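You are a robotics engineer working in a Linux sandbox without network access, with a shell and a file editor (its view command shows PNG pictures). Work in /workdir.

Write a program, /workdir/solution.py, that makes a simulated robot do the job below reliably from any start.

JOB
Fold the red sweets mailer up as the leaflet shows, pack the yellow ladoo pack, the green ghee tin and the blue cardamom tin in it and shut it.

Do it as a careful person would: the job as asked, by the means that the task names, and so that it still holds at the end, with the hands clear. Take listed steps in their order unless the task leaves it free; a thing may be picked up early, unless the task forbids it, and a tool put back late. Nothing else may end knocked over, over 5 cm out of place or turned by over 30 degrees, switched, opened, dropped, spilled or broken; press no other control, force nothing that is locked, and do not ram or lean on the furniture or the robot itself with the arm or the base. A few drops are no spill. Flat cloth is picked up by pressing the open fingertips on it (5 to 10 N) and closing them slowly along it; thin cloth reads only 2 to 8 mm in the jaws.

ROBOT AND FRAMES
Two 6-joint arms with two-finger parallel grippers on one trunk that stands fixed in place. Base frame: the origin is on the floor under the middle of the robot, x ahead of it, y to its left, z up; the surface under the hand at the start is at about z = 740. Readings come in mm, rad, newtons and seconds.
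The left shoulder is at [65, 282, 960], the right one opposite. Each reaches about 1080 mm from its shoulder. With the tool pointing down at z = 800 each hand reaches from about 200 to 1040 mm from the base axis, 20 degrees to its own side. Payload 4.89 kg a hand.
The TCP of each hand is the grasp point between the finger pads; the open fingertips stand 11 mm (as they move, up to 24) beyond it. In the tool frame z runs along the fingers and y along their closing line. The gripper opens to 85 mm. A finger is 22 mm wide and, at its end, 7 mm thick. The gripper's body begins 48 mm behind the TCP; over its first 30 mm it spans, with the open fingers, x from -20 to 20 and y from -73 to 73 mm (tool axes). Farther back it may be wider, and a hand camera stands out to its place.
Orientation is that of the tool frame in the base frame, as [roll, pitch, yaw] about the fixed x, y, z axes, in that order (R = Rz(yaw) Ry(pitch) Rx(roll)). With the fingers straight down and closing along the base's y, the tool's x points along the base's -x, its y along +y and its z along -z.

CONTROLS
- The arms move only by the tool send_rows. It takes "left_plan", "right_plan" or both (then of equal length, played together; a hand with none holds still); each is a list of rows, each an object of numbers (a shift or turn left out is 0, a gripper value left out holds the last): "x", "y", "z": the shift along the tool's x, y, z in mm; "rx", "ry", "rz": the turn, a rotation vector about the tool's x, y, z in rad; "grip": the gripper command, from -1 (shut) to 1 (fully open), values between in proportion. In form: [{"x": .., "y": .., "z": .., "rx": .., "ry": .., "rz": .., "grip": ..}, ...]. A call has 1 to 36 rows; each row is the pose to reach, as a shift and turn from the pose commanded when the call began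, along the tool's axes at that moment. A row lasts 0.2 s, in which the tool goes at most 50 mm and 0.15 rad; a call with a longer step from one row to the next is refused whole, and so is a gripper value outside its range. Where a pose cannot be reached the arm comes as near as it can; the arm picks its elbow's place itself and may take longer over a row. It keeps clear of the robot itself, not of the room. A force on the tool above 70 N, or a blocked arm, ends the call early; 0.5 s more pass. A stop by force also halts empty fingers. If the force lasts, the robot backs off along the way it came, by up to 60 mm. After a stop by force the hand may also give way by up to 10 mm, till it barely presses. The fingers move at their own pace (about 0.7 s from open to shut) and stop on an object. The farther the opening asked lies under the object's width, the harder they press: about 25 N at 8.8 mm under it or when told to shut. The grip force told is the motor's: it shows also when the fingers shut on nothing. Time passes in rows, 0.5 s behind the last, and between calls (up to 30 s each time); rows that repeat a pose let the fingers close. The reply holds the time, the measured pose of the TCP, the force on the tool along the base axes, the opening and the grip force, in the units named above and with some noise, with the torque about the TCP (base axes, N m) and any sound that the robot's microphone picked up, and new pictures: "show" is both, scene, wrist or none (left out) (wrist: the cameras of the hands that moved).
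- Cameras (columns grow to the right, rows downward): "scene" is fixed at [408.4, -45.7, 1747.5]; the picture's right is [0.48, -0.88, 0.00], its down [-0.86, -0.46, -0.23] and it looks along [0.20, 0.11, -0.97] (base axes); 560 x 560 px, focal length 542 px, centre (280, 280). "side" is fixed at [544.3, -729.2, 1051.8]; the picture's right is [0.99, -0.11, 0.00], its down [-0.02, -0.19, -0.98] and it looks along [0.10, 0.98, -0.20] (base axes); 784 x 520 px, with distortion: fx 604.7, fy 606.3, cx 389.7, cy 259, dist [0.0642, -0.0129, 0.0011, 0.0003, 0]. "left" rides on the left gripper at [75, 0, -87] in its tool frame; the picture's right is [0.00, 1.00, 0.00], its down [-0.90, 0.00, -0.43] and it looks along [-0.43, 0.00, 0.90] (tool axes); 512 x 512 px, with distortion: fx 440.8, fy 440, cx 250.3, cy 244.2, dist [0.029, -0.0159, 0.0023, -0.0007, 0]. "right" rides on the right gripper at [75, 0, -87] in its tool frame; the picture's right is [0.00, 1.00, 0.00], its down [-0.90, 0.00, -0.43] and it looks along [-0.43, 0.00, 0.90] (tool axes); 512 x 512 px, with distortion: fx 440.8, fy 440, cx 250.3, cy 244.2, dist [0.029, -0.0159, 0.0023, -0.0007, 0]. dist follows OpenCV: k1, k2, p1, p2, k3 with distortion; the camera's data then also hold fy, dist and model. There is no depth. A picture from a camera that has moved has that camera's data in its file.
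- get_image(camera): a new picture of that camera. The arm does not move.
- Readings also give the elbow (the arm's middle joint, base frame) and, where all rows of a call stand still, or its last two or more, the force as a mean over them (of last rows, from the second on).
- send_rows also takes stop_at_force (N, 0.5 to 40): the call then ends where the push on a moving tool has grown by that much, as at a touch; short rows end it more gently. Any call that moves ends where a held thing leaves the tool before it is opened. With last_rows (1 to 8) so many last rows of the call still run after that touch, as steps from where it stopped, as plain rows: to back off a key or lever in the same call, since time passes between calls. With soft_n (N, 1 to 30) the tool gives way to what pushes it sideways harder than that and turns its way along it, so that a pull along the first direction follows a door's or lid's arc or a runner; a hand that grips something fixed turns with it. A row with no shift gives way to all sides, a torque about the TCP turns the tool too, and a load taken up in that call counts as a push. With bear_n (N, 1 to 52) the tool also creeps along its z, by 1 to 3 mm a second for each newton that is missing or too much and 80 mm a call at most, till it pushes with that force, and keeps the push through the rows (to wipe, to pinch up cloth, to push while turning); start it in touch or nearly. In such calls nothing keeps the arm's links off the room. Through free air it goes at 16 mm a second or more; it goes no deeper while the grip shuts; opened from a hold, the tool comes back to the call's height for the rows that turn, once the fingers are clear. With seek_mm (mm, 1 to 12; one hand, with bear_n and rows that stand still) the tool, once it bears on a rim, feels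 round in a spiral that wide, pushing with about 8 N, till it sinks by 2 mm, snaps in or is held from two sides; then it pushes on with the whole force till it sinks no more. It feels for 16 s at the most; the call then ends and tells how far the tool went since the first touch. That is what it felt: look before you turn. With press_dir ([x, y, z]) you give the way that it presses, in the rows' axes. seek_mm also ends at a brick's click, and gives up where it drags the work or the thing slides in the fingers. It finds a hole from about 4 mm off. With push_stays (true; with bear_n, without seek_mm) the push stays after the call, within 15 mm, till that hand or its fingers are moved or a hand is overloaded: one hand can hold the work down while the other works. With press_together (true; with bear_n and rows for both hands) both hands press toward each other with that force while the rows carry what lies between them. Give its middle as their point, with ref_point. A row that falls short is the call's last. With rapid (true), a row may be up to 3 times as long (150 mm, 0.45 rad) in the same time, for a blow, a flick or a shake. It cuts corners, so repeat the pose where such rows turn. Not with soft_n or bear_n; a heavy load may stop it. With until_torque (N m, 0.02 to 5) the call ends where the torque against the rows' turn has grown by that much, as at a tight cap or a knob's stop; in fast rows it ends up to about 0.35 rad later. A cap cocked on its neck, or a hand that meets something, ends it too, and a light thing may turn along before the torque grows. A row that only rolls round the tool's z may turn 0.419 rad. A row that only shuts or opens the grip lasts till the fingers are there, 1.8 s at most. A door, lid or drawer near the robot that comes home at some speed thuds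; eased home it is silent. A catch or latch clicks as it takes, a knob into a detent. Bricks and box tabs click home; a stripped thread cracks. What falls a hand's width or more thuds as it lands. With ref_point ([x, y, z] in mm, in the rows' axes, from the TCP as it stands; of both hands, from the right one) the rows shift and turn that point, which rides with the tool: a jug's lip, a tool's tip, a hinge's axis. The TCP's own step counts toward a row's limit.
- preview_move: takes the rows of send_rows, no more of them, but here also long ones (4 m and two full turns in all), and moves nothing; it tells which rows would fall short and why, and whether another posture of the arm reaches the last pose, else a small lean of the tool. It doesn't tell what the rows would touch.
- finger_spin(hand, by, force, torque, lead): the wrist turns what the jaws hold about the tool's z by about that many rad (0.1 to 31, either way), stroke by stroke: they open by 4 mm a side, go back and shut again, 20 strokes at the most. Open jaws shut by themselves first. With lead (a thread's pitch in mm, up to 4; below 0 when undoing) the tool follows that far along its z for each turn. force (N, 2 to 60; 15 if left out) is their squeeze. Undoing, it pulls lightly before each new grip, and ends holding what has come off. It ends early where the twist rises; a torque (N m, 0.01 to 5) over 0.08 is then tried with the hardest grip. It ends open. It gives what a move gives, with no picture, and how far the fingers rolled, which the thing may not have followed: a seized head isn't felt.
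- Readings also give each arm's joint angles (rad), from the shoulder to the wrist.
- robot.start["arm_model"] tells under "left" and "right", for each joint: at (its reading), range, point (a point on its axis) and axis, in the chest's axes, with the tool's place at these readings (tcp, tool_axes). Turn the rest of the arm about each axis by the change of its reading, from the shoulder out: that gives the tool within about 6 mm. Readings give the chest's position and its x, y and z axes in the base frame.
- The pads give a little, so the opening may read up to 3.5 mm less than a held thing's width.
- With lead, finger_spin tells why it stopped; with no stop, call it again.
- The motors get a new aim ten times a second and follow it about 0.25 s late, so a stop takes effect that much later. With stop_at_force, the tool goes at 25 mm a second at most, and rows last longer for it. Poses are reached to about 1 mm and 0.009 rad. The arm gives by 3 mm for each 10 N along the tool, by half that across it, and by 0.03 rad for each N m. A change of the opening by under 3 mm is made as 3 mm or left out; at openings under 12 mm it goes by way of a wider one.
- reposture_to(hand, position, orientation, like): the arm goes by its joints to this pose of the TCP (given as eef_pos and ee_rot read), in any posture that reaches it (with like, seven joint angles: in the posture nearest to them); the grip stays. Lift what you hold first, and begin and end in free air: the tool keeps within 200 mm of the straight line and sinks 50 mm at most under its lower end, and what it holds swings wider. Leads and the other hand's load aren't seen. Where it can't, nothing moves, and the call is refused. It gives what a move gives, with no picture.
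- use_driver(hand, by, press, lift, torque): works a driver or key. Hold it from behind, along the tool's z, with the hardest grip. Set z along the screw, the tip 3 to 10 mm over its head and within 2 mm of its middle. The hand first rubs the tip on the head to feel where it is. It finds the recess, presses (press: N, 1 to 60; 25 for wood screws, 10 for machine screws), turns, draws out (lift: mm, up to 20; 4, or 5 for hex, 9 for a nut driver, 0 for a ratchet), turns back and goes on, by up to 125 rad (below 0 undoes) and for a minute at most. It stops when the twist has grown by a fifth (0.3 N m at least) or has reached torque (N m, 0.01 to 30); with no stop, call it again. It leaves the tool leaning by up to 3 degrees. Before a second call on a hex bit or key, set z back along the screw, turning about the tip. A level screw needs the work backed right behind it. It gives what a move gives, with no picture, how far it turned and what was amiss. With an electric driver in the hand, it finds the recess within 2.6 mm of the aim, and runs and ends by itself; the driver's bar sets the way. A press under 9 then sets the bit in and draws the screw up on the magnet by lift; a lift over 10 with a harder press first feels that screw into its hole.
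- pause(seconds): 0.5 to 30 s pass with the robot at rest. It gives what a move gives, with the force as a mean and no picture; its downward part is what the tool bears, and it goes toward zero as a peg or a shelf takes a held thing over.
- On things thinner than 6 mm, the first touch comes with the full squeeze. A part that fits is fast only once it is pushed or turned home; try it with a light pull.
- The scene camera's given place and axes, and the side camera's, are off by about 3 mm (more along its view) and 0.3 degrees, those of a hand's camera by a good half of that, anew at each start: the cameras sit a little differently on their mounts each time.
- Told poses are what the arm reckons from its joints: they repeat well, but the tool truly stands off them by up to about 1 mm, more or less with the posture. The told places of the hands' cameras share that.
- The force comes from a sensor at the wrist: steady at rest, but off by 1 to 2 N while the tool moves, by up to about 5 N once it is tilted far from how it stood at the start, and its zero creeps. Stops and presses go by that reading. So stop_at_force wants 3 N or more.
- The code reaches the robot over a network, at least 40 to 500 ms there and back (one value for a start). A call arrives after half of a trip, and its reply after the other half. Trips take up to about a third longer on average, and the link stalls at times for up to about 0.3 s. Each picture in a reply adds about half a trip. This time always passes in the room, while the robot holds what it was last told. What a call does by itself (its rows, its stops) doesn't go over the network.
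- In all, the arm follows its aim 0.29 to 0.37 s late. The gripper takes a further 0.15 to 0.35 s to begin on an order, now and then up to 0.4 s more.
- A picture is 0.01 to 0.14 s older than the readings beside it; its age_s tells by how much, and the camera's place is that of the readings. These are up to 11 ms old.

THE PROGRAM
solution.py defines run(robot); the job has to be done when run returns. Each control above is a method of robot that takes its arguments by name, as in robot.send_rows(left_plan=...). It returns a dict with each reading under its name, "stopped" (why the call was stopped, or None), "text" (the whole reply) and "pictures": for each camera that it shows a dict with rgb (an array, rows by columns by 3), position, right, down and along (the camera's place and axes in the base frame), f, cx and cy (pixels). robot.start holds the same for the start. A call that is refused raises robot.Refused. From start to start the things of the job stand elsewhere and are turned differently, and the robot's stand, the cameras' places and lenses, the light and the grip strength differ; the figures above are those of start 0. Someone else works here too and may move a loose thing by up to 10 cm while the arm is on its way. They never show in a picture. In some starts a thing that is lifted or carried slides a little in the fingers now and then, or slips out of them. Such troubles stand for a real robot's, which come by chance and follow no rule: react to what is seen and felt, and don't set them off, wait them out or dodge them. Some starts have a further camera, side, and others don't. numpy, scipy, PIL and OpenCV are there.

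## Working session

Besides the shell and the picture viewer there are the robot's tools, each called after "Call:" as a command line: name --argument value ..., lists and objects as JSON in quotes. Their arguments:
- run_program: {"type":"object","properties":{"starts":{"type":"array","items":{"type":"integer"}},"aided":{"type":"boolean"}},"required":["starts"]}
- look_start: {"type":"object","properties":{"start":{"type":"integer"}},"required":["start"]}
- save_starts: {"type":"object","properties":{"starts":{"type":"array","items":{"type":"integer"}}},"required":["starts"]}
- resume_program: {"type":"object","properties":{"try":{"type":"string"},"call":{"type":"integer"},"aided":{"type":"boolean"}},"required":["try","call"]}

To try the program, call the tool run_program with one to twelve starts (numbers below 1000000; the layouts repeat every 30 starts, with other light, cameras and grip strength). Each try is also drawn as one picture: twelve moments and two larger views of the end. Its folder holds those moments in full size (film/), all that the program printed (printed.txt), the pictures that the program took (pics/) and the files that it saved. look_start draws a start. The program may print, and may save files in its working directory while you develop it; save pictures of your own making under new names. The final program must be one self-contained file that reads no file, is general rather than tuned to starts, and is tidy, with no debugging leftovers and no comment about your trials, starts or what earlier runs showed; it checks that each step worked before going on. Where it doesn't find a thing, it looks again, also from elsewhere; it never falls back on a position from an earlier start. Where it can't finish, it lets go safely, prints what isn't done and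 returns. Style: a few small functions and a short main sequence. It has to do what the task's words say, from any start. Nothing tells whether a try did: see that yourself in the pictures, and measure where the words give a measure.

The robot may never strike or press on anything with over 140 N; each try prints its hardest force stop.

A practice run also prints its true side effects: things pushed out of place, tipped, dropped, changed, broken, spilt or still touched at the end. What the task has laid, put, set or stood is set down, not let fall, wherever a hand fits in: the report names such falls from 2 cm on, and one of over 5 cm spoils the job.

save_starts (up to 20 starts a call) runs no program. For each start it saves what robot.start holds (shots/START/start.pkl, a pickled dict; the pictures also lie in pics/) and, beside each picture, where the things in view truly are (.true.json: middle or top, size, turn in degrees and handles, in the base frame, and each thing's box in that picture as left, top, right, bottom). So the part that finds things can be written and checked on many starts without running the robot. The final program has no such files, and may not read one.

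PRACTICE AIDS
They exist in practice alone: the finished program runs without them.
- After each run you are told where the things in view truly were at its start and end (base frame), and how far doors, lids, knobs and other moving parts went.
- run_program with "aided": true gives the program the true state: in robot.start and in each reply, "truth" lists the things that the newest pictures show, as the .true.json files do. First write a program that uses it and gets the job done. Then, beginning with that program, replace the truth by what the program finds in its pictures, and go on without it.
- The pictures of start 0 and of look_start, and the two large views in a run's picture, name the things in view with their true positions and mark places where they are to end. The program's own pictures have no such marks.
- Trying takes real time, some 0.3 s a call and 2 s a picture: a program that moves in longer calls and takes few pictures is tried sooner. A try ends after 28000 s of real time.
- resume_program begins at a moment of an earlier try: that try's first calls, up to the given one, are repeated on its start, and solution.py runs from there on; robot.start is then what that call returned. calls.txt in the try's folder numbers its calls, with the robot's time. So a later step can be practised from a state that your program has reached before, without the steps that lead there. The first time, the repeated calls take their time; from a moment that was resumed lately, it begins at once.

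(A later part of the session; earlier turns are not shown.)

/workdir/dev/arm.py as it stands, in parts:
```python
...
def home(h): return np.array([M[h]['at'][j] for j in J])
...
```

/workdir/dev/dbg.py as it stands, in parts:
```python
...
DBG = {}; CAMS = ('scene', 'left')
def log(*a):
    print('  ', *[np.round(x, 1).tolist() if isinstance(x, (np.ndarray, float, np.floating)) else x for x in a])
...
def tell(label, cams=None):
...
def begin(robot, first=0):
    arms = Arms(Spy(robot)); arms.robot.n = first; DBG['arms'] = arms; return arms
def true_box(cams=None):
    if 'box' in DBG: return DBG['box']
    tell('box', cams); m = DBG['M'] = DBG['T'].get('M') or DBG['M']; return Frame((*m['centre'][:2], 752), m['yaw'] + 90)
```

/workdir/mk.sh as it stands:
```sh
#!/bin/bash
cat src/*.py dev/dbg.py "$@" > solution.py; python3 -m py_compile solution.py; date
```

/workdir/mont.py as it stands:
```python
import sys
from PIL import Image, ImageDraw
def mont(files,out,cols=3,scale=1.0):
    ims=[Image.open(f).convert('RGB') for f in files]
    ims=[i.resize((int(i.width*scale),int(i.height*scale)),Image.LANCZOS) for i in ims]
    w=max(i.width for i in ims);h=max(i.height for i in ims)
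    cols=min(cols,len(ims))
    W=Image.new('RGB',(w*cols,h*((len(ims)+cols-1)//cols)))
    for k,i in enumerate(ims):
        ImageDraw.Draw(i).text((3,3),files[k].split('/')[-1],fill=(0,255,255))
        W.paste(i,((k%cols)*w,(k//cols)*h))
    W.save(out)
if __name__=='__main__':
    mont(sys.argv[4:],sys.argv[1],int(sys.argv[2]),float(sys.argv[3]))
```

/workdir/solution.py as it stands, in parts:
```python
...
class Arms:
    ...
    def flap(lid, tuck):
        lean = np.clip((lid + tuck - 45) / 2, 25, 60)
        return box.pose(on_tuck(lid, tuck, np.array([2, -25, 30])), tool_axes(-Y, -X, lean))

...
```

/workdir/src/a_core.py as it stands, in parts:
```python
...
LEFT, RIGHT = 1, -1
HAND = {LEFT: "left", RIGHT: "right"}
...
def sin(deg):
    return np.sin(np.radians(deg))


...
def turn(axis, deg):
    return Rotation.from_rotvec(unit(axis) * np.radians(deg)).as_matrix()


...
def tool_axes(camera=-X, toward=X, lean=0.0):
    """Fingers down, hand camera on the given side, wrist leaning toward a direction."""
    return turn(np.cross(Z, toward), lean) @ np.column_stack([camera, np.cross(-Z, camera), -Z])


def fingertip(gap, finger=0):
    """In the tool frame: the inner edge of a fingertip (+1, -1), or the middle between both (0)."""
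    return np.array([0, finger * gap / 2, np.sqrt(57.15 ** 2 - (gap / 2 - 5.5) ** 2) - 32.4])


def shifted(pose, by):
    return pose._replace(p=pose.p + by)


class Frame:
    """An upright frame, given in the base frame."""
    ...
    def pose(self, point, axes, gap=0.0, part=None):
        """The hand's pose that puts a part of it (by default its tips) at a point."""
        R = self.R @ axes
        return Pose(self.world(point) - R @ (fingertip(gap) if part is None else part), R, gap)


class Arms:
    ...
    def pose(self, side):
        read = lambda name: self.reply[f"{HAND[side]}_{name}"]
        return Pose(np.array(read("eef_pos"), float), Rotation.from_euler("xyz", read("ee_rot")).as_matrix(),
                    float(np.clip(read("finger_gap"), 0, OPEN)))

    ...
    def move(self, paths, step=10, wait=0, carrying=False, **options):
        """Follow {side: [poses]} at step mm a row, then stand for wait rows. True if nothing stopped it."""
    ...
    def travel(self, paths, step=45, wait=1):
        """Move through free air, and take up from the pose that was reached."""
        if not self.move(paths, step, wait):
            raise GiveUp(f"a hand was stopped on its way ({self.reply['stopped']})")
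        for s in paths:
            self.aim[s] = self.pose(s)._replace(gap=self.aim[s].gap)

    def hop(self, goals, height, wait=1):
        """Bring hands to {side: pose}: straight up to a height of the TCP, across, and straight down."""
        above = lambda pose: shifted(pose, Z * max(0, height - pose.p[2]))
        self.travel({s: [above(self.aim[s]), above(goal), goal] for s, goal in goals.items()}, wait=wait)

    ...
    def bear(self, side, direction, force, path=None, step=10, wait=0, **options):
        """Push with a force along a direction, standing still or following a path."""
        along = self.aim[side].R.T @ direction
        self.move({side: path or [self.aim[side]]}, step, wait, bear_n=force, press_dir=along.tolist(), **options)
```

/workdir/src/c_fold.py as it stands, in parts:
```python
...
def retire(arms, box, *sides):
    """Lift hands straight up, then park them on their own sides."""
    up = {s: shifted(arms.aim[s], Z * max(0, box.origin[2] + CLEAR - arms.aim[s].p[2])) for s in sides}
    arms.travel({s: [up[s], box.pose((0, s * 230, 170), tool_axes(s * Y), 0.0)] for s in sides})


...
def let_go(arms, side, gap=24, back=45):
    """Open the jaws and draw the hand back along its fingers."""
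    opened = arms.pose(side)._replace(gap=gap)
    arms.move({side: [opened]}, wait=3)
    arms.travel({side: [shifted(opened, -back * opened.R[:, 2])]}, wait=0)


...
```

Call:
resume_program --try "036_start0" --call 327 --aided true

```text
start 0: the program crashed; ended at 520 s after 60 calls; force stops 1, the hardest at 76 N; side effects: mailer flap is still touched; picture: runs/038_start0/film.png
truly, at the start (base frame, mm): red sweets mailer middle [600.0, 219.0, 753.0], turned -89.0 degrees; yellow ladoo pack middle [768.0, -110.0, 770.0], turned 34.0 degrees; red sweets mailer inside top [604.0, 219.0, 755.0], turned -89.0 degrees; green ghee tin middle [697.0, 12.0, 770.0], turned 160.0 degrees; blue cardamom tin middle [580.0, -134.0, 767.0], turned -45.0 degrees; red sweets mailer left front ear middle [508.0, 333.0, 753.0], turned to -0.0 degrees (shut 90.0, open 0.0); red sweets mailer front wall middle [509.0, 217.0, 753.0], turned to 0.0 degrees (shut 90.0, open 0.0); red sweets mailer left outer wall middle [597.0, 344.0, 753.0], turned to 0.0 degrees (shut 90.0, open 0.0); red sweets mailer left wall top middle [597.0, 378.0, 753.0], turned to -0.0 degrees (shut 90.0, open 0.0); red sweets mailer left inner wall middle [596.0, 413.0, 753.0], turned to -0.0 degrees (shut 90.0, open 0.0); red sweets mailer left back ear middle [687.0, 336.0, 753.0], turned to 0.0 degrees (shut 90.0, open 0.0); red sweets mailer back wall middle [690.0, 220.0, 753.0], turned to -0.0 degrees (shut 90.0, open 0.0); red sweets mailer right front ear middle [512.0, 101.0, 753.0], turned to -0.0 degrees (shut 90.0, open 0.0); red sweets mailer right outer wall middle [602.0, 94.0, 753.0], turned to 0.0 degrees (shut 90.0, open 0.0); pale packing board middle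 [684.0, 145.0, 746.0], turned -89.0 degrees; red sweets mailer right inner wall middle [603.0, 24.0, 753.0], turned to -0.0 degrees (shut 90.0, open 0.0)
truly, at the end (base frame, mm): red sweets mailer middle [631.0, 201.0, 754.0], turned -95.0 degrees; yellow ladoo pack middle [634.0, 199.0, 773.0], turned -4.0 degrees; red sweets mailer inside top [635.0, 200.0, 755.0], turned -95.0 degrees; green ghee tin middle [633.0, 252.0, 773.0], turned 156.0 degrees; blue cardamom tin middle [630.0, 149.0, 770.0], turned -55.0 degrees; red sweets mailer tuck flap middle [657.0, 198.0, 918.0], turned to 112.5 degrees (shut 90.0, open 0.0); red sweets mailer front wall middle [572.0, 206.0, 785.0], turned to 89.5 degrees (shut 90.0, open 0.0); red sweets mailer left lid wing middle [678.0, 294.0, 873.0], turned to 50.2 degrees (shut 90.0, open 0.0); red sweets mailer lid middle [687.0, 196.0, 874.0], turned to 6.5 degrees (shut 90.0, open 0.0); red sweets mailer left wall top middle [639.0, 290.0, 816.0], turned to 95.0 degrees (shut 90.0, open 0.0); red sweets mailer right front ear middle [590.0, 114.0, 784.0], turned to 89.5 degrees (shut 90.0, open 0.0); red sweets mailer right wall top middle [623.0, 111.0, 816.0], turned to 95.0 degrees (shut 90.0, open 0.0); red sweets mailer right inner wall middle [623.0, 114.0, 785.0], turned to 85.3 degrees (shut 90.0, open 0.0); red sweets mailer left inner wall middle [639.0, 287.0, 785.0], turned to 85.3 degrees (shut 90.0, open 0.0); red sweets mailer left outer wall middle [639.0, 294.0, 785.0], turned to 89.6 degrees (shut 90.0, open 0.0); red sweets mailer left front ear middle [606.0, 293.0, 784.0], turned to 89.5 degrees (shut 90.0, open 0.0)
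truly, parts that move: red sweets mailer left front ear turns from 90 (shut) to 0 (open) degrees: -0 at the start, -0 to 89.5 on the way, 89.5 at the end; red sweets mailer front wall turns from 90 (shut) to 0 (open) degrees: 0 at the start, 0 to 89.5 on the way, 89.5 at the end; red sweets mailer left outer wall turns from 90 (shut) to 0 (open) degrees: 0 at the start, 0 to 89.6 on the way, 89.6 at the end; red sweets mailer left wall top turns from 90 (shut) to 0 (open) degrees: -0 at the start, -0 to 95.2 on the way, 95 at the end; red sweets mailer left inner wall turns from 90 (shut) to 0 (open) degrees: -0 at the start, -0 to 86.9 on the way, 85.3 at the end; red sweets mailer left back ear turns from 90 (shut) to 0 (open) degrees: 0 at the start, 0 to 89.5 on the way, 89.5 at the end; red sweets mailer back wall turns from 90 (shut) to 0 (open) degrees: -0 at the start, -0 to 91.2 on the way, 88.5 at the end; red sweets mailer right front ear turns from 90 (shut) to 0 (open) degrees: -0 at the start, -0 to 89.5 on the way, 89.5 at the end
8: M[610,219,753] y-85.0 t0 bw=91 fw=90 llw=89 lid=-2 rlw=86 | L[-1,0,0] R[-1,0,-1]
[342] back: M[611,216,754] y-85.0 t0 bw=91 llw=41 lid=7 rlw=40 | L[-1,-1,1] R[-1,1,0]
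[346] box: M[611,217,753] y-85.0 t0 bw=91 llw=41 lid=3 rlw=40 | L[0,-1,1] R[-1,0,-1]
   gap 4.3
[355] pinched: M[619,216,753] y-89.0 t0 bw=90 fw=90 llw=38 lid=3 rlw=40 tf=-2 | L[-4,-1,20] R[-1,1,-1]
[358] 108: M[621,217,753] y-88.0 t0 bw=87 fw=90 llw=38 lid=-19 rlw=40 tf=104 | L[-2,0,21] R[0,0,9]
[361] forward: M[621,215,753] y-89.0 t0 bw=91 fw=90 llw=20 lid=10 rlw=40 tf=52 | L[-2,-5,19] R[-1,8,0]
[366] box: M[621,215,753] y-89.0 t0 fw=90 llw=20 lid=3 rlw=40 tf=52 | L[0,-1,0] R[-1,0,-1]
[370] squeezed: M[618,215,753] y-89.0 t0 bw=91 llw=98 lid=5 rlw=105 tf=52 | L[-1,5,2] R[0,-5,0]
[373] 30: M[617,214,753] y-89.0 t0 bw=91 fw=90 llw=97 lid=18 rlw=101 tf=52 | L[0,2,3] R[0,-2,0]
[376] sunk: M[617,214,753] y-89.0 t0 bw=91 fw=90 llw=71 rlw=77 | L[0,1,2] R[-1,0,0]
[379] box: M[617,214,753] y-89.0 t0 bw=91 fw=90 llw=54 rlw=57 | L[0,-1,2] R[-1,1,0]
[383] lid 54: M[628,200,761] y-94.0 t8 bw=88 fw=90 llw=53 lid=26 rlw=56 tf=127 | L[-9,0,60] R[0,0,-1]
[386] tuck 114: M[629,200,761] y-94.0 t7 fw=90 llw=51 lid=27 rlw=53 tf=127 | L[-9,1,59] R[-1,0,0]
   msg[387]: stopped in row 5 (left hand): the force on the tool passed its limit at 76 N (the readings are from after the stop); the commanded pose is now the measured one
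Traceback (most recent call last):
  File "solution.py", line 552, in run
    tuck_in(arms, box)
    ~~~~~~~^^^^^^^^^^^
  File "solution.py", line 499, in tuck_in
    arms.move({LEFT: [top(a) for a in (59, 64, 69)], RIGHT: [flap(a, 114) for a in (59, 64, 69)]}, step=6, wait=2)
    ~~~~~~~~~^^^^^^^^^^^^^^^^^^^^^^^^^^^^^^^^^^^^^^^^^^^^^^^^^^^^^^^^^^^^^^^^^^^^^^^^^^^^^^^^^^^^^^^^^^^^^^^^^^^^^
  File "solution.py", line 118, in move
    self.reply = self.robot.send_rows(**{f"{HAND[s]}_plan": self._plan(s, r) for s, r in part.items()}, **options)
                 ~~~~~~~~~~~~~~~~~~~~^^^^^^^^^^^^^^^^^^^^^^^^^^^^^^^^^^^^^^^^^^^^^^^^^^^^^^^^^^^^^^^^^^^^^^^^^^^^^
  File "solution.py", line 524, in g
    if 'passed its limit' in str(r.get('stopped')): raise GiveUp('force stop')
                                                    ^^^^^^^^^^^^^^^^^^^^^^^^^^
<run_path>.GiveUp: force stop
```

```bash
cd /workdir && head -8 runs/038_start0/printed.txt; python3 mont.py v/a.png 4 0.75 $(ls runs/038_start0/pics/*scene.png | sed -n '4p;7p;8p;9p;10p;11p;12p;13p;14p;15p')
```

```text
[329] box: M[609,217,753] y-84.0 t0 lid=-21 | L[0,0,1] R[0,0,-1]
[333] astride: M[606,216,753] y-84.0 t0 bw=91 llw=2 lid=-8 | L[0,0,1] R[0,0,-1]
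   gaps 2.9 2.9
[336] pinched: M[609,216,754] y-84.0 t0 bw=91 lid=-2 | L[-1,0,1] R[-2,1,0]
[339] 88: M[610,219,753] y-85.0 t0 bw=91 fw=90 llw=89 lid=-2 rlw=86 | L[-1,0,0] R[-1,0,-1]
[342] back: M[611,216,754] y-85.0 t0 bw=91 llw=41 lid=7 rlw=40 | L[-1,-1,1] R[-1,1,0]
[346] box: M[611,217,753] y-85.0 t0 bw=91 llw=41 lid=3 rlw=40 | L[0,-1,1] R[-1,0,-1]
   gap 4.3
```

View /workdir/v/a.png

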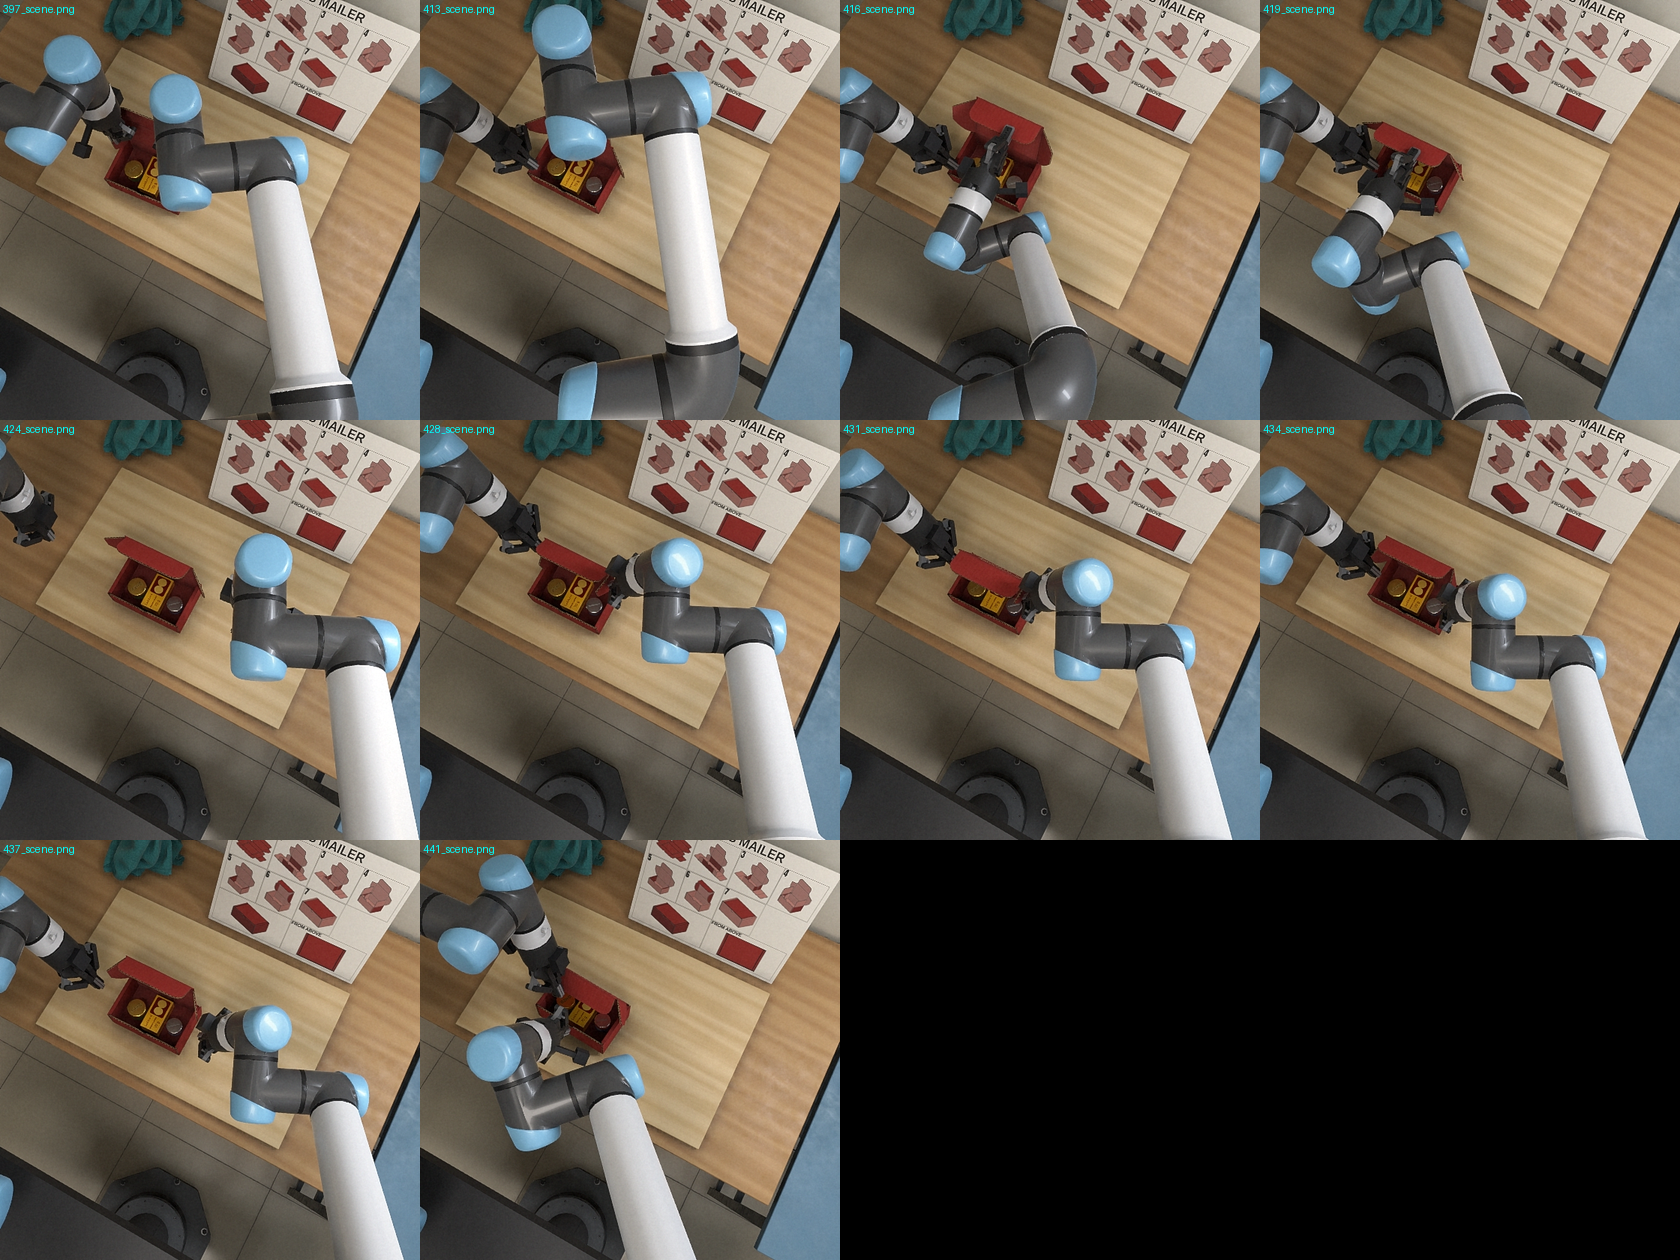

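```bash
cd /workdir && cp src/e_lid.py dev/old_lid.txt && cat > src/e_lid.py <<'E'


# ---------------------------------------------------------------- shutting the lid

def on_lid(lid, point):
    """A point given for the upright lid (X outward, Z from its crease), with the lid turned forward by an angle."""
    return np.array([59.5, 0, 64.5]) + turn(Y, -lid) @ point


def on_tuck(lid, tuck, point):
    """The same for a point of the tuck flap."""
    return on_lid(lid, 114.6 * Z + turn(Y, -tuck) @ point)


def at_wing(box, side, wing=0, lid=0, gap=0.0, off=0):
    """The hand at the outer corner of a wing, or a distance off it."""
    ray = turn(Z, side * wing) @ (side * Y)
    axes = turn(Y, -lid) @ tool_axes(CAMSIDE * ray, ray, 28)
    return box.pose(on_lid(lid, side * 82 * Y + 40 * ray + 74 * Z) - off * axes[:, 2], axes, gap)


def take_wings(arms, box, sides, lid):
    """Pinch wings of a lid that leans at about an angle, and set the lid upright by them."""
    def astride(side, off):
        return shifted(at_wing(box, side, gap=70, off=off), -box.R @ X * 82 * sin(lid))

    arms.travel({s: [shifted(astride(s, 50), box.R @ Y * s * 50), astride(s, 50)] for s in sides}, wait=0)
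    arms.move({s: [astride(s, 0)] + [at_wing(box, s, gap=16)] * 3 for s in sides}, step=12, wait=1)
    arms.move({s: [at_wing(box, s)] for s in sides}, wait=4)
    log("gaps", arms.pose(LEFT).gap, arms.pose(RIGHT).gap)
    tell("pinched")


def behind_tuck(box, lid, tuck, off=0):
    """The right hand's fingertips on the tuck flap's outer face, or a distance off it."""
    lean = np.clip(lid + tuck - 105, -8, 55)
    axes = tool_axes(-Y, -X, lean)
    return box.pose(on_tuck(lid, tuck, np.array([2 + off, -25, 32])), axes, 0.0, fingertip(0) + TIP * np.clip((90 + lean - lid - tuck) / 30, -1, 1) * axes.T @ -X)


def crease_tuck(arms, box):
    """Fold the tuck flap of the upright lid forward."""
    start = behind_tuck(box, 0, 0, 20)
    arms.hop({RIGHT: start}, box.origin[2] + 275, wait=0)
    arms.move({RIGHT: [behind_tuck(box, 0, a) for a in range(0, 113, 14)]}, wait=2)
    tell("112")
    arms.travel({RIGHT: [behind_tuck(box, 0, a, 8) for a in (84, 56, 28)]}, step=25, wait=0)


def sink_wings(arms, box):
    """Roll both pinched wings in, and lower the lid by them till they are inside the side walls."""
    arms.move({s: [at_wing(box, s, a) for a in range(8, 97, 8)] for s in HAND}, wait=2)
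    tell("rolled")
    arms.move({s: [at_wing(box, s, 96, a) for a in range(6, 49, 6)] for s in HAND}, wait=2)
    tell("sunk")


def on_top(box, lid, reach=85):
    return box.pose(on_lid(lid, np.array([2, 40, reach])), tool_axes(Y, Y, 10), 0.0, fingertip(0) + 11 * -X * 0)


def tuck_in(arms, box):
    """Lower the lid with one fingertip while another steers the tuck flap behind the front wall, and press the lid home."""
    let_go(arms, LEFT, 14, 50)
    tell("L off")
    arms.hop({LEFT: shifted(on_top(box, 48), 12 * Z)}, box.origin[2] + 200, wait=0)
    arms.move({LEFT: [on_top(box, 47)]}, wait=1)
    tell("L on top")
    let_go(arms, RIGHT, 14, 50)
    tell("R off")
    arms.move({LEFT: [on_top(box, 55)]}, wait=1)
    arms.hop({RIGHT: behind_tuck(box, 55, 40, 10)}, box.origin[2] + 185, wait=0)
    tell("lid 55")
    arms.move({RIGHT: [behind_tuck(box, 55, a) for a in range(44, 115, 10)]}, step=6, wait=2)
    tell("tuck 114")
    arms.move({LEFT: [on_top(box, a) for a in (60, 65, 70)], RIGHT: [behind_tuck(box, a, 114) for a in (60, 65, 70)]}, step=6, wait=2)
    tell("70")
    arms.travel({RIGHT: [shifted(arms.aim[RIGHT], -50 * arms.aim[RIGHT].R[:, 2])]}, step=15)
    tell("R off")
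    arms.move({LEFT: [on_top(box, a) for a in (75, 81, 87)]}, step=5, wait=1)
    tell("87")
    arms.bear(LEFT, -Z, 8, wait=8)
    tell("home")

CAMSIDE = -1
TIP = 4.7
E
cat > dev/m2.py <<'E'


def run(robot):
    globals()['CAMS'] = ('scene', 'side'); DBG['only'] = ('lid', 'llw', 'rlw', 'tf')
    arms = begin(robot, 327); box = true_box()
    if 'box' in DBG: retire(arms, box, LEFT, RIGHT)
    take_wings(arms, box, [LEFT], -21)
    crease_tuck(arms, box)
    take_wings(arms, box, [RIGHT], 0)
    sink_wings(arms, box)
    tuck_in(arms, box)
    retire(arms, box, LEFT, RIGHT)
    tell('end', ('scene', 'side', 'left', 'right'))
E
./mk.sh dev/m2.py && python3 -m dev.dry 609 217 600 100 540 100 600 0; sed -i 's/^CAMSIDE = -1/CAMSIDE = 1/' src/e_lid.py; ./mk.sh dev/m2.py && python3 -m dev.dry 609 217 600 100 540 100 600 0
```

```text
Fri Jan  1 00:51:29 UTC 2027
box 609.0 217.0 time 73
   take_wings:542 {'reachl': (-626, '')}
   crease_tuck:543 {'reachr': (-947, '')}
   take_wings:544 {'reachr': (-110, '')}
   sink_wings:545 {'reachl': (-553, ''), 'reachr': (-257, '')}
   tuck_in>let_go:546 {'reachl': (-64, ''), 'platel': (0, 'w2'), 'reachr': (-167, '')}
   tuck_in:546 {'reachl': (-27, ''), 'platel': (15, 'w2'), 'reachr': (-733, '')}
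   retire:547 {'reachr': (-716, '')}
box 600.0 100.0 time 73
   take_wings:542 {'reachl': (-568, '')}
   sink_wings:545 {'reachl': (-485, ''), 'reachr': (-218, '')}
   tuck_in>let_go:546 {'platel': (-4, 'w2'), 'reachr': (-143, '')}
   tuck_in:546 {'platel': (10, 'w2'), 'reachr': (-697, '')}
   retire:547 {'reachr': (-682, '')}
box 540.0 100.0 time 73
   take_wings:542 {'reachl': (-576, '')}
   sink_wings:545 {'reachl': (-489, ''), 'reachr': (-237, ''), 'platel': (-16, 'w2')}
   tuck_in>let_go:546 {'platel': (-40, 'w2'), 'reachr': (-163, '')}
   tuck_in:546 {'platel': (-6, 'w2'), 'reachr': (-719, '')}
   retire:547 {'reachr': (-710, '')}
box 600.0 0.0 time 73
   take_wings:542 {'reachl': (-514, '')}
   sink_wings:545 {'reachl': (-426, ''), 'reachr': (-175, '')}
   tuck_in>let_go:546 {'platel': (-4, 'w2'), 'reachr': (-118, '')}
   tuck_in:546 {'platel': (11, 'w2'), 'reachr': (-656, '')}
   retire:547 {'reachr': (-644, '')}
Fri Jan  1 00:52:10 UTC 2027
box 609.0 217.0 time 66
   crease_tuck:543 {'reachr': (-947, '')}
   sink_wings:545 {'reachl': (-3, ''), 'arms': (17, 'link/link')}
   tuck_in>let_go:546 {'reachl': (-64, ''), 'arms': (17, 'link/link'), 'platel': (0, 'w2'), 'plater': (6, 'w2'), 'poler': (19, 'elbow')}
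   tuck_in:546 {'reachl': (-27, ''), 'arms': (3, 'w3/box'), 'platel': (15, 'w2'), 'poler': (17, 'elbow')}
   retire:547 {'poler': (25, 'elbow')}
box 600.0 100.0 time 66
   sink_wings:545 {'arms': (17, 'link/link')}
   tuck_in>let_go:546 {'arms': (17, 'link/link'), 'platel': (-4, 'w2'), 'plater': (-3, 'w2')}
   tuck_in:546 {'arms': (3, 'w3/box'), 'platel': (10, 'w2'), 'plater': (20, 'w2')}
box 540.0 100.0 time 66
   sink_wings:545 {'arms': (17, 'link/link'), 'platel': (-16, 'w2'), 'plater': (-16, 'w2')}
   tuck_in>let_go:546 {'arms': (17, 'link/link'), 'platel': (-40, 'w2'), 'plater': (-39, 'w2'), 'poler': (22, 'elbow')}
   tuck_in:546 {'arms': (3, 'w3/box'), 'platel': (-6, 'w2'), 'plater': (9, 'w2')}
box 600.0 0.0 time 66
   sink_wings:545 {'arms': (17, 'link/link')}
   tuck_in>let_go:546 {'arms': (17, 'link/link'), 'platel': (-4, 'w2'), 'plater': (-4, 'w2')}
   tuck_in:546 {'arms': (3, 'w3/box'), 'platel': (11, 'w2'), 'plater': (18, 'w2')}
```

```bash
cd /workdir && cat > src/e_lid.py <<'E'


# ---------------------------------------------------------------- shutting the lid

def on_lid(lid, point):
    """A point given for the upright lid (X outward, Z from its crease), with the lid turned forward by an angle."""
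    return np.array([59.5, 0, 64.5]) + turn(Y, -lid) @ point


def at_wing(box, side, wing=0, lid=0, gap=0.0, off=0):
    """The hand at the outer corner of a wing, or a distance off it."""
    ray = turn(Z, side * wing) @ (side * Y)
    axes = turn(Y, -lid) @ tool_axes(ray, ray, 22)
    return box.pose(on_lid(lid, side * 82 * Y + 42 * ray + 73 * Z) - off * axes[:, 2], axes, gap)


def at_tuck(box, side, lid, tuck, off=0):
    """A hand's fingertips on the tuck flap's outer face, or a distance off it."""
    lean = np.clip(lid + tuck - 110, -8, 55)
    edge = 4.7 * np.clip((90 + lean - lid - tuck) / 20, -1, 1)
    spot = on_lid(lid, 114.6 * Z + turn(Y, -tuck) @ np.array([2 + off, side * 30, 32]))
    return box.pose(spot + edge * turn(Y, -lean) @ X, turn(X, -12 * side) @ tool_axes(side * Y, -X, lean))


def at_lid(box, lid, off=0):
    """The left hand's fingertips on the lid's outer face, or a distance off it."""
    return box.pose(on_lid(lid, np.array([1.5 + off, 35, 88])) + 4.7 * X * (lid < 85), tool_axes(Y, Y, 25), 0.0, fingertip(0) + 11 * X)


def take_wing(arms, box, side, lid):
    """Pinch a wing of a lid that leans at about an angle, and set the lid upright by it."""
    def astride(off):
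        return shifted(at_wing(box, side, gap=70, off=off), -box.R @ X * 82 * sin(lid))

    arms.travel({side: [shifted(astride(50), box.R @ Y * side * 50), astride(50)]}, wait=0)
    arms.move({side: [astride(0)] + [at_wing(box, side, gap=16)] * 3}, step=12, wait=1)
    arms.move({side: [at_wing(box, side)]}, wait=4)
    log("gap", arms.pose(side).gap)
    tell("pinched")


def leave_wing(arms, box, side, wing, lid):
    arms.move({side: [at_wing(box, side, wing, lid, 14)]}, wait=3)
    off = at_wing(box, side, wing, lid, 14, 32)
    arms.travel({side: [off, off, shifted(off, box.R @ Y * side * 75)]}, step=25, wait=0)


def crease_tuck(arms, box):
    """Fold the tuck flap of the upright lid forward."""
    arms.hop({LEFT: at_tuck(box, LEFT, 0, 0, 15)}, box.origin[2] + 280, wait=0)
    arms.move({LEFT: [at_tuck(box, LEFT, 0, a) for a in range(0, 113, 14)]}, wait=2)
    tell("112")
    back = [at_tuck(box, LEFT, 0, a, 8) for a in (84, 56, 28)]
    arms.travel({LEFT: back + [shifted(back[-1], box.R @ Y * 130 + 30 * Z)]}, step=25, wait=0)


def sink_wings(arms, box):
    """Roll both pinched wings in, and lower the lid by them till they are inside the side walls."""
    arms.move({s: [at_wing(box, s, a) for a in range(8, 97, 8)] for s in HAND}, wait=2)
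    tell("rolled")
    arms.move({s: [at_wing(box, s, 96, a) for a in range(6, 43, 6)] for s in HAND}, wait=2)
    tell("sunk")
    leave_wing(arms, box, LEFT, 96, 42)
    tell("L off")
    arms.hop({LEFT: at_lid(box, 42, 10)}, box.origin[2] + 200, wait=0)
    arms.move({LEFT: [at_lid(box, 42)]}, wait=1)
    tell("L on top")
    leave_wing(arms, box, RIGHT, 96, 42)
    tell("R off")


def tuck_in(arms, box):
    """Lower the lid with one fingertip while another steers the tuck flap behind the front wall, and press the lid home."""
    arms.move({LEFT: [at_lid(box, a) for a in (48, 54)]}, wait=1)
    arms.hop({RIGHT: at_tuck(box, RIGHT, 54, 36, 8)}, box.origin[2] + 195, wait=0)
    tell("lid 54")
    arms.move({RIGHT: [at_tuck(box, RIGHT, 54, a) for a in range(44, 115, 10)]}, step=6, wait=2)
    tell("tuck 114")
    arms.move({LEFT: [at_lid(box, a) for a in (60, 65, 70)], RIGHT: [at_tuck(box, RIGHT, a, 114) for a in (60, 65, 70)]}, step=6, wait=2)
    tell("70")
    arms.travel({RIGHT: [shifted(arms.aim[RIGHT], -50 * arms.aim[RIGHT].R[:, 2])]}, step=15)
    tell("R off")
    arms.move({LEFT: [at_lid(box, a) for a in (75, 81, 87)]}, step=5, wait=1)
    tell("87")
    arms.bear(LEFT, -Z, 8, wait=8)
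    tell("home")
E
cat > dev/m2.py <<'E'


def run(robot):
    globals()['CAMS'] = ('scene', 'side'); DBG['only'] = ('lid', 'llw', 'rlw', 'tf')
    arms = begin(robot, 327); box = true_box()
    if 'box' in DBG: retire(arms, box, LEFT, RIGHT)
    take_wing(arms, box, RIGHT, -21)
    crease_tuck(arms, box)
    take_wing(arms, box, LEFT, 0)
    box = Frame((570, 150, 752), 0)
    arms.move({s: [at_wing(box, s)] for s in HAND}, step=12, wait=1); tell('moved')
    sink_wings(arms, box)
    tuck_in(arms, box)
    retire(arms, box, LEFT, RIGHT)
    tell('end', ('scene', 'side', 'left', 'right'))
E
./mk.sh dev/m2.py && python3 -m dev.dry 609 217 446 75 446 280 601 150
```

```text
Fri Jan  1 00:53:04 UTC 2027
box 609.0 217.0 time 70
   sink_wings:547 {'arms': (18, 'link/link')}
   sink_wings>leave_wing:547 {'arms': (18, 'link/link')}
box 446.0 75.0 time 71
   sink_wings:547 {'arms': (18, 'link/link')}
   sink_wings>leave_wing:547 {'arms': (18, 'link/link')}
box 446.0 280.0 time 71
   sink_wings:547 {'arms': (18, 'link/link')}
   sink_wings>leave_wing:547 {'arms': (18, 'link/link')}
box 601.0 150.0 time 69
   sink_wings:547 {'arms': (18, 'link/link')}
   sink_wings>leave_wing:547 {'arms': (18, 'link/link')}
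```

Call:
resume_program --try "036_start0" --call 327 --aided true

```text
start 0: the program ran to its end; ended at 520 s after 62 calls; force stops 0; side effects: none; picture: runs/039_start0/film.png
truly, at the start (base frame, mm): red sweets mailer middle [600.0, 219.0, 753.0], turned -89.0 degrees; yellow ladoo pack middle [768.0, -110.0, 770.0], turned 34.0 degrees; red sweets mailer inside top [604.0, 219.0, 755.0], turned -89.0 degrees; green ghee tin middle [697.0, 12.0, 770.0], turned 160.0 degrees; blue cardamom tin middle [580.0, -134.0, 767.0], turned -45.0 degrees; red sweets mailer left front ear middle [508.0, 333.0, 753.0], turned to -0.0 degrees (shut 90.0, open 0.0); red sweets mailer front wall middle [509.0, 217.0, 753.0], turned to 0.0 degrees (shut 90.0, open 0.0); red sweets mailer left outer wall middle [597.0, 344.0, 753.0], turned to 0.0 degrees (shut 90.0, open 0.0); red sweets mailer left wall top middle [597.0, 378.0, 753.0], turned to -0.0 degrees (shut 90.0, open 0.0); red sweets mailer left inner wall middle [596.0, 413.0, 753.0], turned to -0.0 degrees (shut 90.0, open 0.0); red sweets mailer left back ear middle [687.0, 336.0, 753.0], turned to 0.0 degrees (shut 90.0, open 0.0); red sweets mailer back wall middle [690.0, 220.0, 753.0], turned to -0.0 degrees (shut 90.0, open 0.0); red sweets mailer right front ear middle [512.0, 101.0, 753.0], turned to -0.0 degrees (shut 90.0, open 0.0); red sweets mailer right outer wall middle [602.0, 94.0, 753.0], turned to 0.0 degrees (shut 90.0, open 0.0); pale packing board middle [684.0, 145.0, 746.0], turned -89.0 degrees; red sweets mailer right inner wall middle [603.0, 24.0, 753.0], turned to -0.0 degrees (shut 90.0, open 0.0)
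truly, at the end (base frame, mm): red sweets mailer middle [566.0, 152.0, 753.0], turned -89.0 degrees; red sweets mailer left wall top middle [563.0, 242.0, 816.0], turned to 93.2 degrees (shut 90.0, open 0.0); red sweets mailer right wall top middle [568.0, 62.0, 816.0], turned to 92.6 degrees (shut 90.0, open 0.0); red sweets mailer left lid wing middle [559.0, 234.0, 820.0], turned to 88.4 degrees (shut 90.0, open 0.0); red sweets mailer right lid wing middle [563.0, 69.0, 820.0], turned to 88.4 degrees (shut 90.0, open 0.0); red sweets mailer left outer wall middle [563.0, 245.0, 785.0], turned to 89.6 degrees (shut 90.0, open 0.0); red sweets mailer right outer wall middle [568.0, 58.0, 785.0], turned to 89.6 degrees (shut 90.0, open 0.0); red sweets mailer left inner wall middle [563.0, 238.0, 785.0], turned to 86.1 degrees (shut 90.0, open 0.0); red sweets mailer left front ear middle [530.0, 241.0, 784.0], turned to 89.5 degrees (shut 90.0, open 0.0); red sweets mailer lid middle [571.0, 152.0, 841.0], turned to 63.5 degrees (shut 90.0, open 0.0); red sweets mailer tuck flap middle [493.0, 150.0, 874.0], turned to 7.2 degrees (shut 90.0, open 0.0); red sweets mailer front wall middle [506.0, 150.0, 785.0], turned to 89.5 degrees (shut 90.0, open 0.0); pale packing board middle [685.0, 145.0, 746.0], turned -89.0 degrees
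truly, parts that move: red sweets mailer left front ear turns from 90 (shut) to 0 (open) degrees: -0 at the start, -0 to 89.5 on the way, 89.5 at the end; red sweets mailer front wall turns from 90 (shut) to 0 (open) degrees: 0 at the start, 0 to 89.5 on the way, 89.5 at the end; red sweets mailer left outer wall turns from 90 (shut) to 0 (open) degrees: 0 at the start, 0 to 89.6 on the way, 89.6 at the end; red sweets mailer left wall top turns from 90 (shut) to 0 (open) degrees: -0 at the start, -0 to 93.2 on the way, 93.2 at the end; red sweets mailer left inner wall turns from 90 (shut) to 0 (open) degrees: -0 at the start, -0 to 87 on the way, 86.1 at the end; red sweets mailer left back ear turns from 90 (shut) to 0 (open) degrees: 0 at the start, 0 to 89.5 on the way, 89.5 at the end; red sweets mailer back wall turns from 90 (shut) to 0 (open) degrees: -0 at the start, -0 to 91.2 on the way, 91.2 at the end; red sweets mailer right front ear turns from 90 (shut) to 0 (open) degrees: -0 at the start, -0 to -0 on the way, -0 at the end
[329] box: M[609,217,753] y-84.0 t0 lid=-21 | L[0,0,1] R[0,0,-1]
   gap 3.2
[334] pinched: M[610,215,754] y-86.0 t0 lid=-3 rlw=-3 | L[0,0,0] R[-2,0,1]
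[338] 112: M[593,188,753] y-63.0 t0 lid=3 rlw=20 tf=22 | L[5,1,9] R[-4,-1,0]
   gap 0.0
[344] pinched: M[594,194,754] y-69.0 t0 rlw=15 tf=8 | L[0,0,2] R[0,0,2]
[347] moved: M[567,144,754] y-86.0 t1 rlw=4 tf=8 | L[0,1,2] R[0,2,0]
[350] rolled: M[551,122,753] y-74.0 t0 llw=82 rlw=118 tf=5 | L[-6,15,3] R[6,-15,1]
[353] sunk: M[566,150,753] y-87.0 t0 llw=120 lid=42 rlw=98 tf=5 | L[-1,3,1] R[-1,-3,3]
[357] L off: M[568,151,753] y-88.0 t0 llw=88 lid=42 rlw=97 tf=5 | L[-1,0,1] R[-2,-2,3]
[361] L on top: M[569,151,753] y-89.0 t0 llw=88 lid=42 rlw=97 tf=5 | L[0,0,2] R[-1,-1,3]
[365] R off: M[564,152,753] y-89.0 t0 llw=87 lid=36 rlw=87 tf=5 | L[0,1,3] R[-1,1,0]
[369] lid 54: M[] yNone tNone llw=88 lid=55 rlw=88 tf=10 | L[-1,0,2] R[-2,0,2]
[372] tuck 114: M[566,152,753] y-88.0 t0 llw=89 lid=77 rlw=89 tf=8 | L[-1,0,2] R[-1,-1,3]
[375] 70: M[] yNone tNone lid=88 rlw=89 tf=5 | L[0,0,2] R[1,0,18]
[378] R off: M[] yNone tNone lid=79 rlw=89 tf=7 | L[0,0,2] R[0,0,0]
[381] 87: M[] yNone tNone lid=85 rlw=89 tf=8 | L[0,0,4] R[0,0,0]
[384] home: M[] yNone tNone lid=88 rlw=89 tf=7 | L[-1,0,5] R[0,0,0]
[389] end: M[566,152,753] y-89.0 t0 llw=88 lid=64 rlw=88 tf=7 | L[1,-1,0] R[-1,1,-1]
```

```bash
cd /workdir
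python3 - <<'E'
s=open('src/e_lid.py').read()
a=s.index('def take_wing('); b=s.index('def leave_wing')
s=s[:a]+'''def take_wings(arms, box, lid):
    """Pinch both wings of a lid that leans at about an angle, and set the lid upright by them."""
    def astride(side, off):
        return shifted(at_wing(box, side, gap=70, off=off), -box.R @ X * 82 * sin(lid))

    arms.travel({s: [shifted(astride(s, 50), box.R @ Y * s * 50), astride(s, 50)] for s in HAND}, wait=0)
    arms.move({s: [astride(s, 0)] + [at_wing(box, s, gap=16)] * 3 for s in HAND}, step=12, wait=1)
    arms.move({s: [at_wing(box, s)] for s in HAND}, wait=4)
    log("gap", arms.pose(LEFT).gap, arms.pose(RIGHT).gap)
    tell("pinched")


'''+s[b:]
a=s.index('def crease_tuck('); b=s.index('def sink_wings')
s=s[:a]+'''def crease_tuck(arms, box, lid=-20):
    """Pinch the tuck flap and turn it forward about its crease."""
    def at(tuck, gap=0.0, height=35):
        spot = on_lid(lid, 114.6 * Z + turn(Y, -tuck) @ (15 * Y + height * Z))
        return box.pose(spot, turn(Y, -lid - tuck) @ tool_axes(Y), gap)

    above = at(0, 80, 75)
    arms.hop({LEFT: above}, above.p[2], wait=0)
    arms.move({LEFT: [at(0, 80)]}, step=20, wait=1)
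    arms.move({LEFT: [at(0)]}, wait=4)
    log("gap", arms.pose(LEFT).gap)
    tell("pinched")
    arms.move({LEFT: [at(a) for a in range(8, 105, 8)]}, step=15, wait=2)
    tell("104")
    arms.move({LEFT: [at(a) for a in range(96, 47, -8)] + [at(48, 30)] * 4 + [at(48, 30, 85)]}, step=15)
    tell("off")
    retire(arms, box, LEFT)


'''+s[b:]
open('src/e_lid.py','w').write(s)
s=open('dev/m2.py').read()
s=s.replace('''    take_wing(arms, box, RIGHT, -21)
    crease_tuck(arms, box)
    take_wing(arms, box, LEFT, 0)
''','''    crease_tuck(arms, box)
    take_wings(arms, box, -18)
''')
open('dev/m2.py','w').write(s)
E
./mk.sh dev/m2.py && python3 -m dev.dry 609 217 446 75 446 280 601 150
```

```text
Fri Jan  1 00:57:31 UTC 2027
box 609.0 217.0 time 71
   sink_wings:556 {'arms': (18, 'link/link')}
   sink_wings>leave_wing:556 {'arms': (18, 'link/link')}
box 446.0 75.0 time 72
   crease_tuck:552 {'platel': (8, 'w2')}
   sink_wings:556 {'arms': (18, 'link/link')}
   sink_wings>leave_wing:556 {'arms': (18, 'link/link')}
box 446.0 280.0 time 72
   crease_tuck:552 {'reachl': (-174, ''), 'selfl': (2, 'upper/w3')}
   sink_wings:556 {'arms': (18, 'link/link')}
   sink_wings>leave_wing:556 {'arms': (18, 'link/link')}
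box 601.0 150.0 time 70
   sink_wings:556 {'arms': (18, 'link/link')}
   sink_wings>leave_wing:556 {'arms': (18, 'link/link')}
```

Call:
resume_program --try "036_start0" --call 327 --aided true

```text
start 0: the program ran to its end; ended at 521 s after 64 calls; force stops 0; side effects: none; picture: runs/040_start0/film.png
truly, at the start (base frame, mm): red sweets mailer middle [600.0, 219.0, 753.0], turned -89.0 degrees; yellow ladoo pack middle [768.0, -110.0, 770.0], turned 34.0 degrees; red sweets mailer inside top [604.0, 219.0, 755.0], turned -89.0 degrees; green ghee tin middle [697.0, 12.0, 770.0], turned 160.0 degrees; blue cardamom tin middle [580.0, -134.0, 767.0], turned -45.0 degrees; red sweets mailer left front ear middle [508.0, 333.0, 753.0], turned to -0.0 degrees (shut 90.0, open 0.0); red sweets mailer front wall middle [509.0, 217.0, 753.0], turned to 0.0 degrees (shut 90.0, open 0.0); red sweets mailer left outer wall middle [597.0, 344.0, 753.0], turned to 0.0 degrees (shut 90.0, open 0.0); red sweets mailer left wall top middle [597.0, 378.0, 753.0], turned to -0.0 degrees (shut 90.0, open 0.0); red sweets mailer left inner wall middle [596.0, 413.0, 753.0], turned to -0.0 degrees (shut 90.0, open 0.0); red sweets mailer left back ear middle [687.0, 336.0, 753.0], turned to 0.0 degrees (shut 90.0, open 0.0); red sweets mailer back wall middle [690.0, 220.0, 753.0], turned to -0.0 degrees (shut 90.0, open 0.0); red sweets mailer right front ear middle [512.0, 101.0, 753.0], turned to -0.0 degrees (shut 90.0, open 0.0); red sweets mailer right outer wall middle [602.0, 94.0, 753.0], turned to 0.0 degrees (shut 90.0, open 0.0); pale packing board middle [684.0, 145.0, 746.0], turned -89.0 degrees; red sweets mailer right inner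 wall middle [603.0, 24.0, 753.0], turned to -0.0 degrees (shut 90.0, open 0.0)
truly, at the end (base frame, mm): red sweets mailer middle [589.0, 152.0, 753.0], turned -85.0 degrees; yellow ladoo pack middle [582.0, 148.0, 773.0], turned 4.0 degrees; green ghee tin middle [572.0, 200.0, 773.0], turned 158.0 degrees; red sweets mailer left wall top middle [582.0, 241.0, 816.0], turned to 92.5 degrees (shut 90.0, open 0.0); red sweets mailer left lid wing middle [578.0, 234.0, 818.0], turned to 88.5 degrees (shut 90.0, open 0.0); red sweets mailer right wall top middle [597.0, 62.0, 816.0], turned to 93.0 degrees (shut 90.0, open 0.0); red sweets mailer right lid wing middle [592.0, 69.0, 818.0], turned to 88.5 degrees (shut 90.0, open 0.0); red sweets mailer left outer wall middle [582.0, 245.0, 785.0], turned to 89.6 degrees (shut 90.0, open 0.0); red sweets mailer left inner wall middle [582.0, 238.0, 785.0], turned to 86.8 degrees (shut 90.0, open 0.0); red sweets mailer right outer wall middle [597.0, 58.0, 785.0], turned to 89.6 degrees (shut 90.0, open 0.0); red sweets mailer tuck flap middle [516.0, 145.0, 852.0], turned to 43.5 degrees (shut 90.0, open 0.0); red sweets mailer lid middle [594.0, 152.0, 839.0], turned to 65.6 degrees (shut 90.0, open 0.0); red sweets mailer front wall middle [531.0, 147.0, 785.0], turned to 89.8 degrees (shut 90.0, open 0.0); red sweets mailer back wall middle [648.0, 157.0, 785.0], turned to 91.2 degrees (shut 90.0, open 0.0); pale packing board middle [685.0, 145.0, 746.0], turned -89.0 degrees
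truly, parts that move: red sweets mailer left front ear turns from 90 (shut) to 0 (open) degrees: -0 at the start, -0 to 89.5 on the way, 89.5 at the end; red sweets mailer front wall turns from 90 (shut) to 0 (open) degrees: 0 at the start, 0 to 89.8 on the way, 89.8 at the end; red sweets mailer left outer wall turns from 90 (shut) to 0 (open) degrees: 0 at the start, 0 to 89.6 on the way, 89.6 at the end; red sweets mailer left wall top turns from 90 (shut) to 0 (open) degrees: -0 at the start, -0 to 92.6 on the way, 92.5 at the end; red sweets mailer left inner wall turns from 90 (shut) to 0 (open) degrees: -0 at the start, -0 to 86.8 on the way, 86.8 at the end; red sweets mailer left back ear turns from 90 (shut) to 0 (open) degrees: 0 at the start, 0 to 89.5 on the way, 89.5 at the end; red sweets mailer back wall turns from 90 (shut) to 0 (open) degrees: -0 at the start, -0 to 91.2 on the way, 91.2 at the end; red sweets mailer right front ear turns from 90 (shut) to 0 (open) degrees: -0 at the start, -0 to -0 on the way, -0 at the end
[329] box: M[609,217,753] y-84.0 t0 lid=-21 | L[0,0,1] R[0,0,-1]
   gap 3.2
[334] pinched: M[609,217,753] y-84.0 t0 lid=-19 | L[-1,0,1] R[-1,0,-1]
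[337] 104: M[626,217,753] y-84.0 t0 lid=-13 tf=98 | L[-2,0,7] R[-1,1,0]
[340] off: M[626,217,753] y-84.0 t0 lid=-16 tf=49 | L[0,0,-1] R[-2,0,-1]
   gap 2.9 2.9
[346] pinched: M[610,215,754] y-84.0 t1 lid=-2 tf=49 | L[-1,0,1] R[-1,0,-1]
[349] moved: M[571,148,754] y-90.0 t0 lid=-2 tf=49 | L[0,0,2] R[-1,2,0]
[352] rolled: M[571,153,754] y-92.0 t0 llw=98 lid=-2 rlw=93 tf=49 | L[-1,0,1] R[0,0,-1]
[355] sunk: M[571,153,755] y-92.0 t1 llw=98 lid=41 rlw=93 tf=49 | L[-2,1,2] R[1,1,5]
[359] L off: M[569,152,754] y-90.0 t0 llw=88 lid=41 rlw=95 tf=49 | L[-1,1,1] R[-1,2,3]
[363] L on top: M[569,151,754] y-91.0 t0 llw=88 lid=41 rlw=95 tf=49 | L[0,0,2] R[-2,0,4]
[367] R off: M[565,152,753] y-91.0 t0 llw=87 lid=37 rlw=87 tf=49 | L[1,1,3] R[-1,0,0]
[371] lid 54: M[] yNone tNone llw=88 lid=50 rlw=88 tf=49 | L[0,0,4] R[-1,0,0]
[374] tuck 114: M[588,151,753] y-86.0 t0 llw=88 lid=58 rlw=88 tf=81 | L[0,0,2] R[-2,0,2]
[377] 70: M[589,152,753] y-85.0 t0 llw=89 lid=71 rlw=89 tf=77 | L[0,1,2] R[-2,-1,3]
[380] R off: M[590,152,753] y-85.0 t0 llw=89 lid=71 rlw=89 tf=51 | L[0,0,4] R[0,-1,0]
[383] 87: M[] yNone tNone llw=89 lid=86 rlw=89 tf=49 | L[1,1,4] R[0,0,0]
[386] home: M[] yNone tNone lid=86 rlw=89 tf=44 | L[0,1,7] R[0,0,0]
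[391] end: M[589,152,753] y-85.0 t0 llw=88 lid=66 rlw=88 tf=44 | L[0,-1,0] R[-1,0,-1]
```

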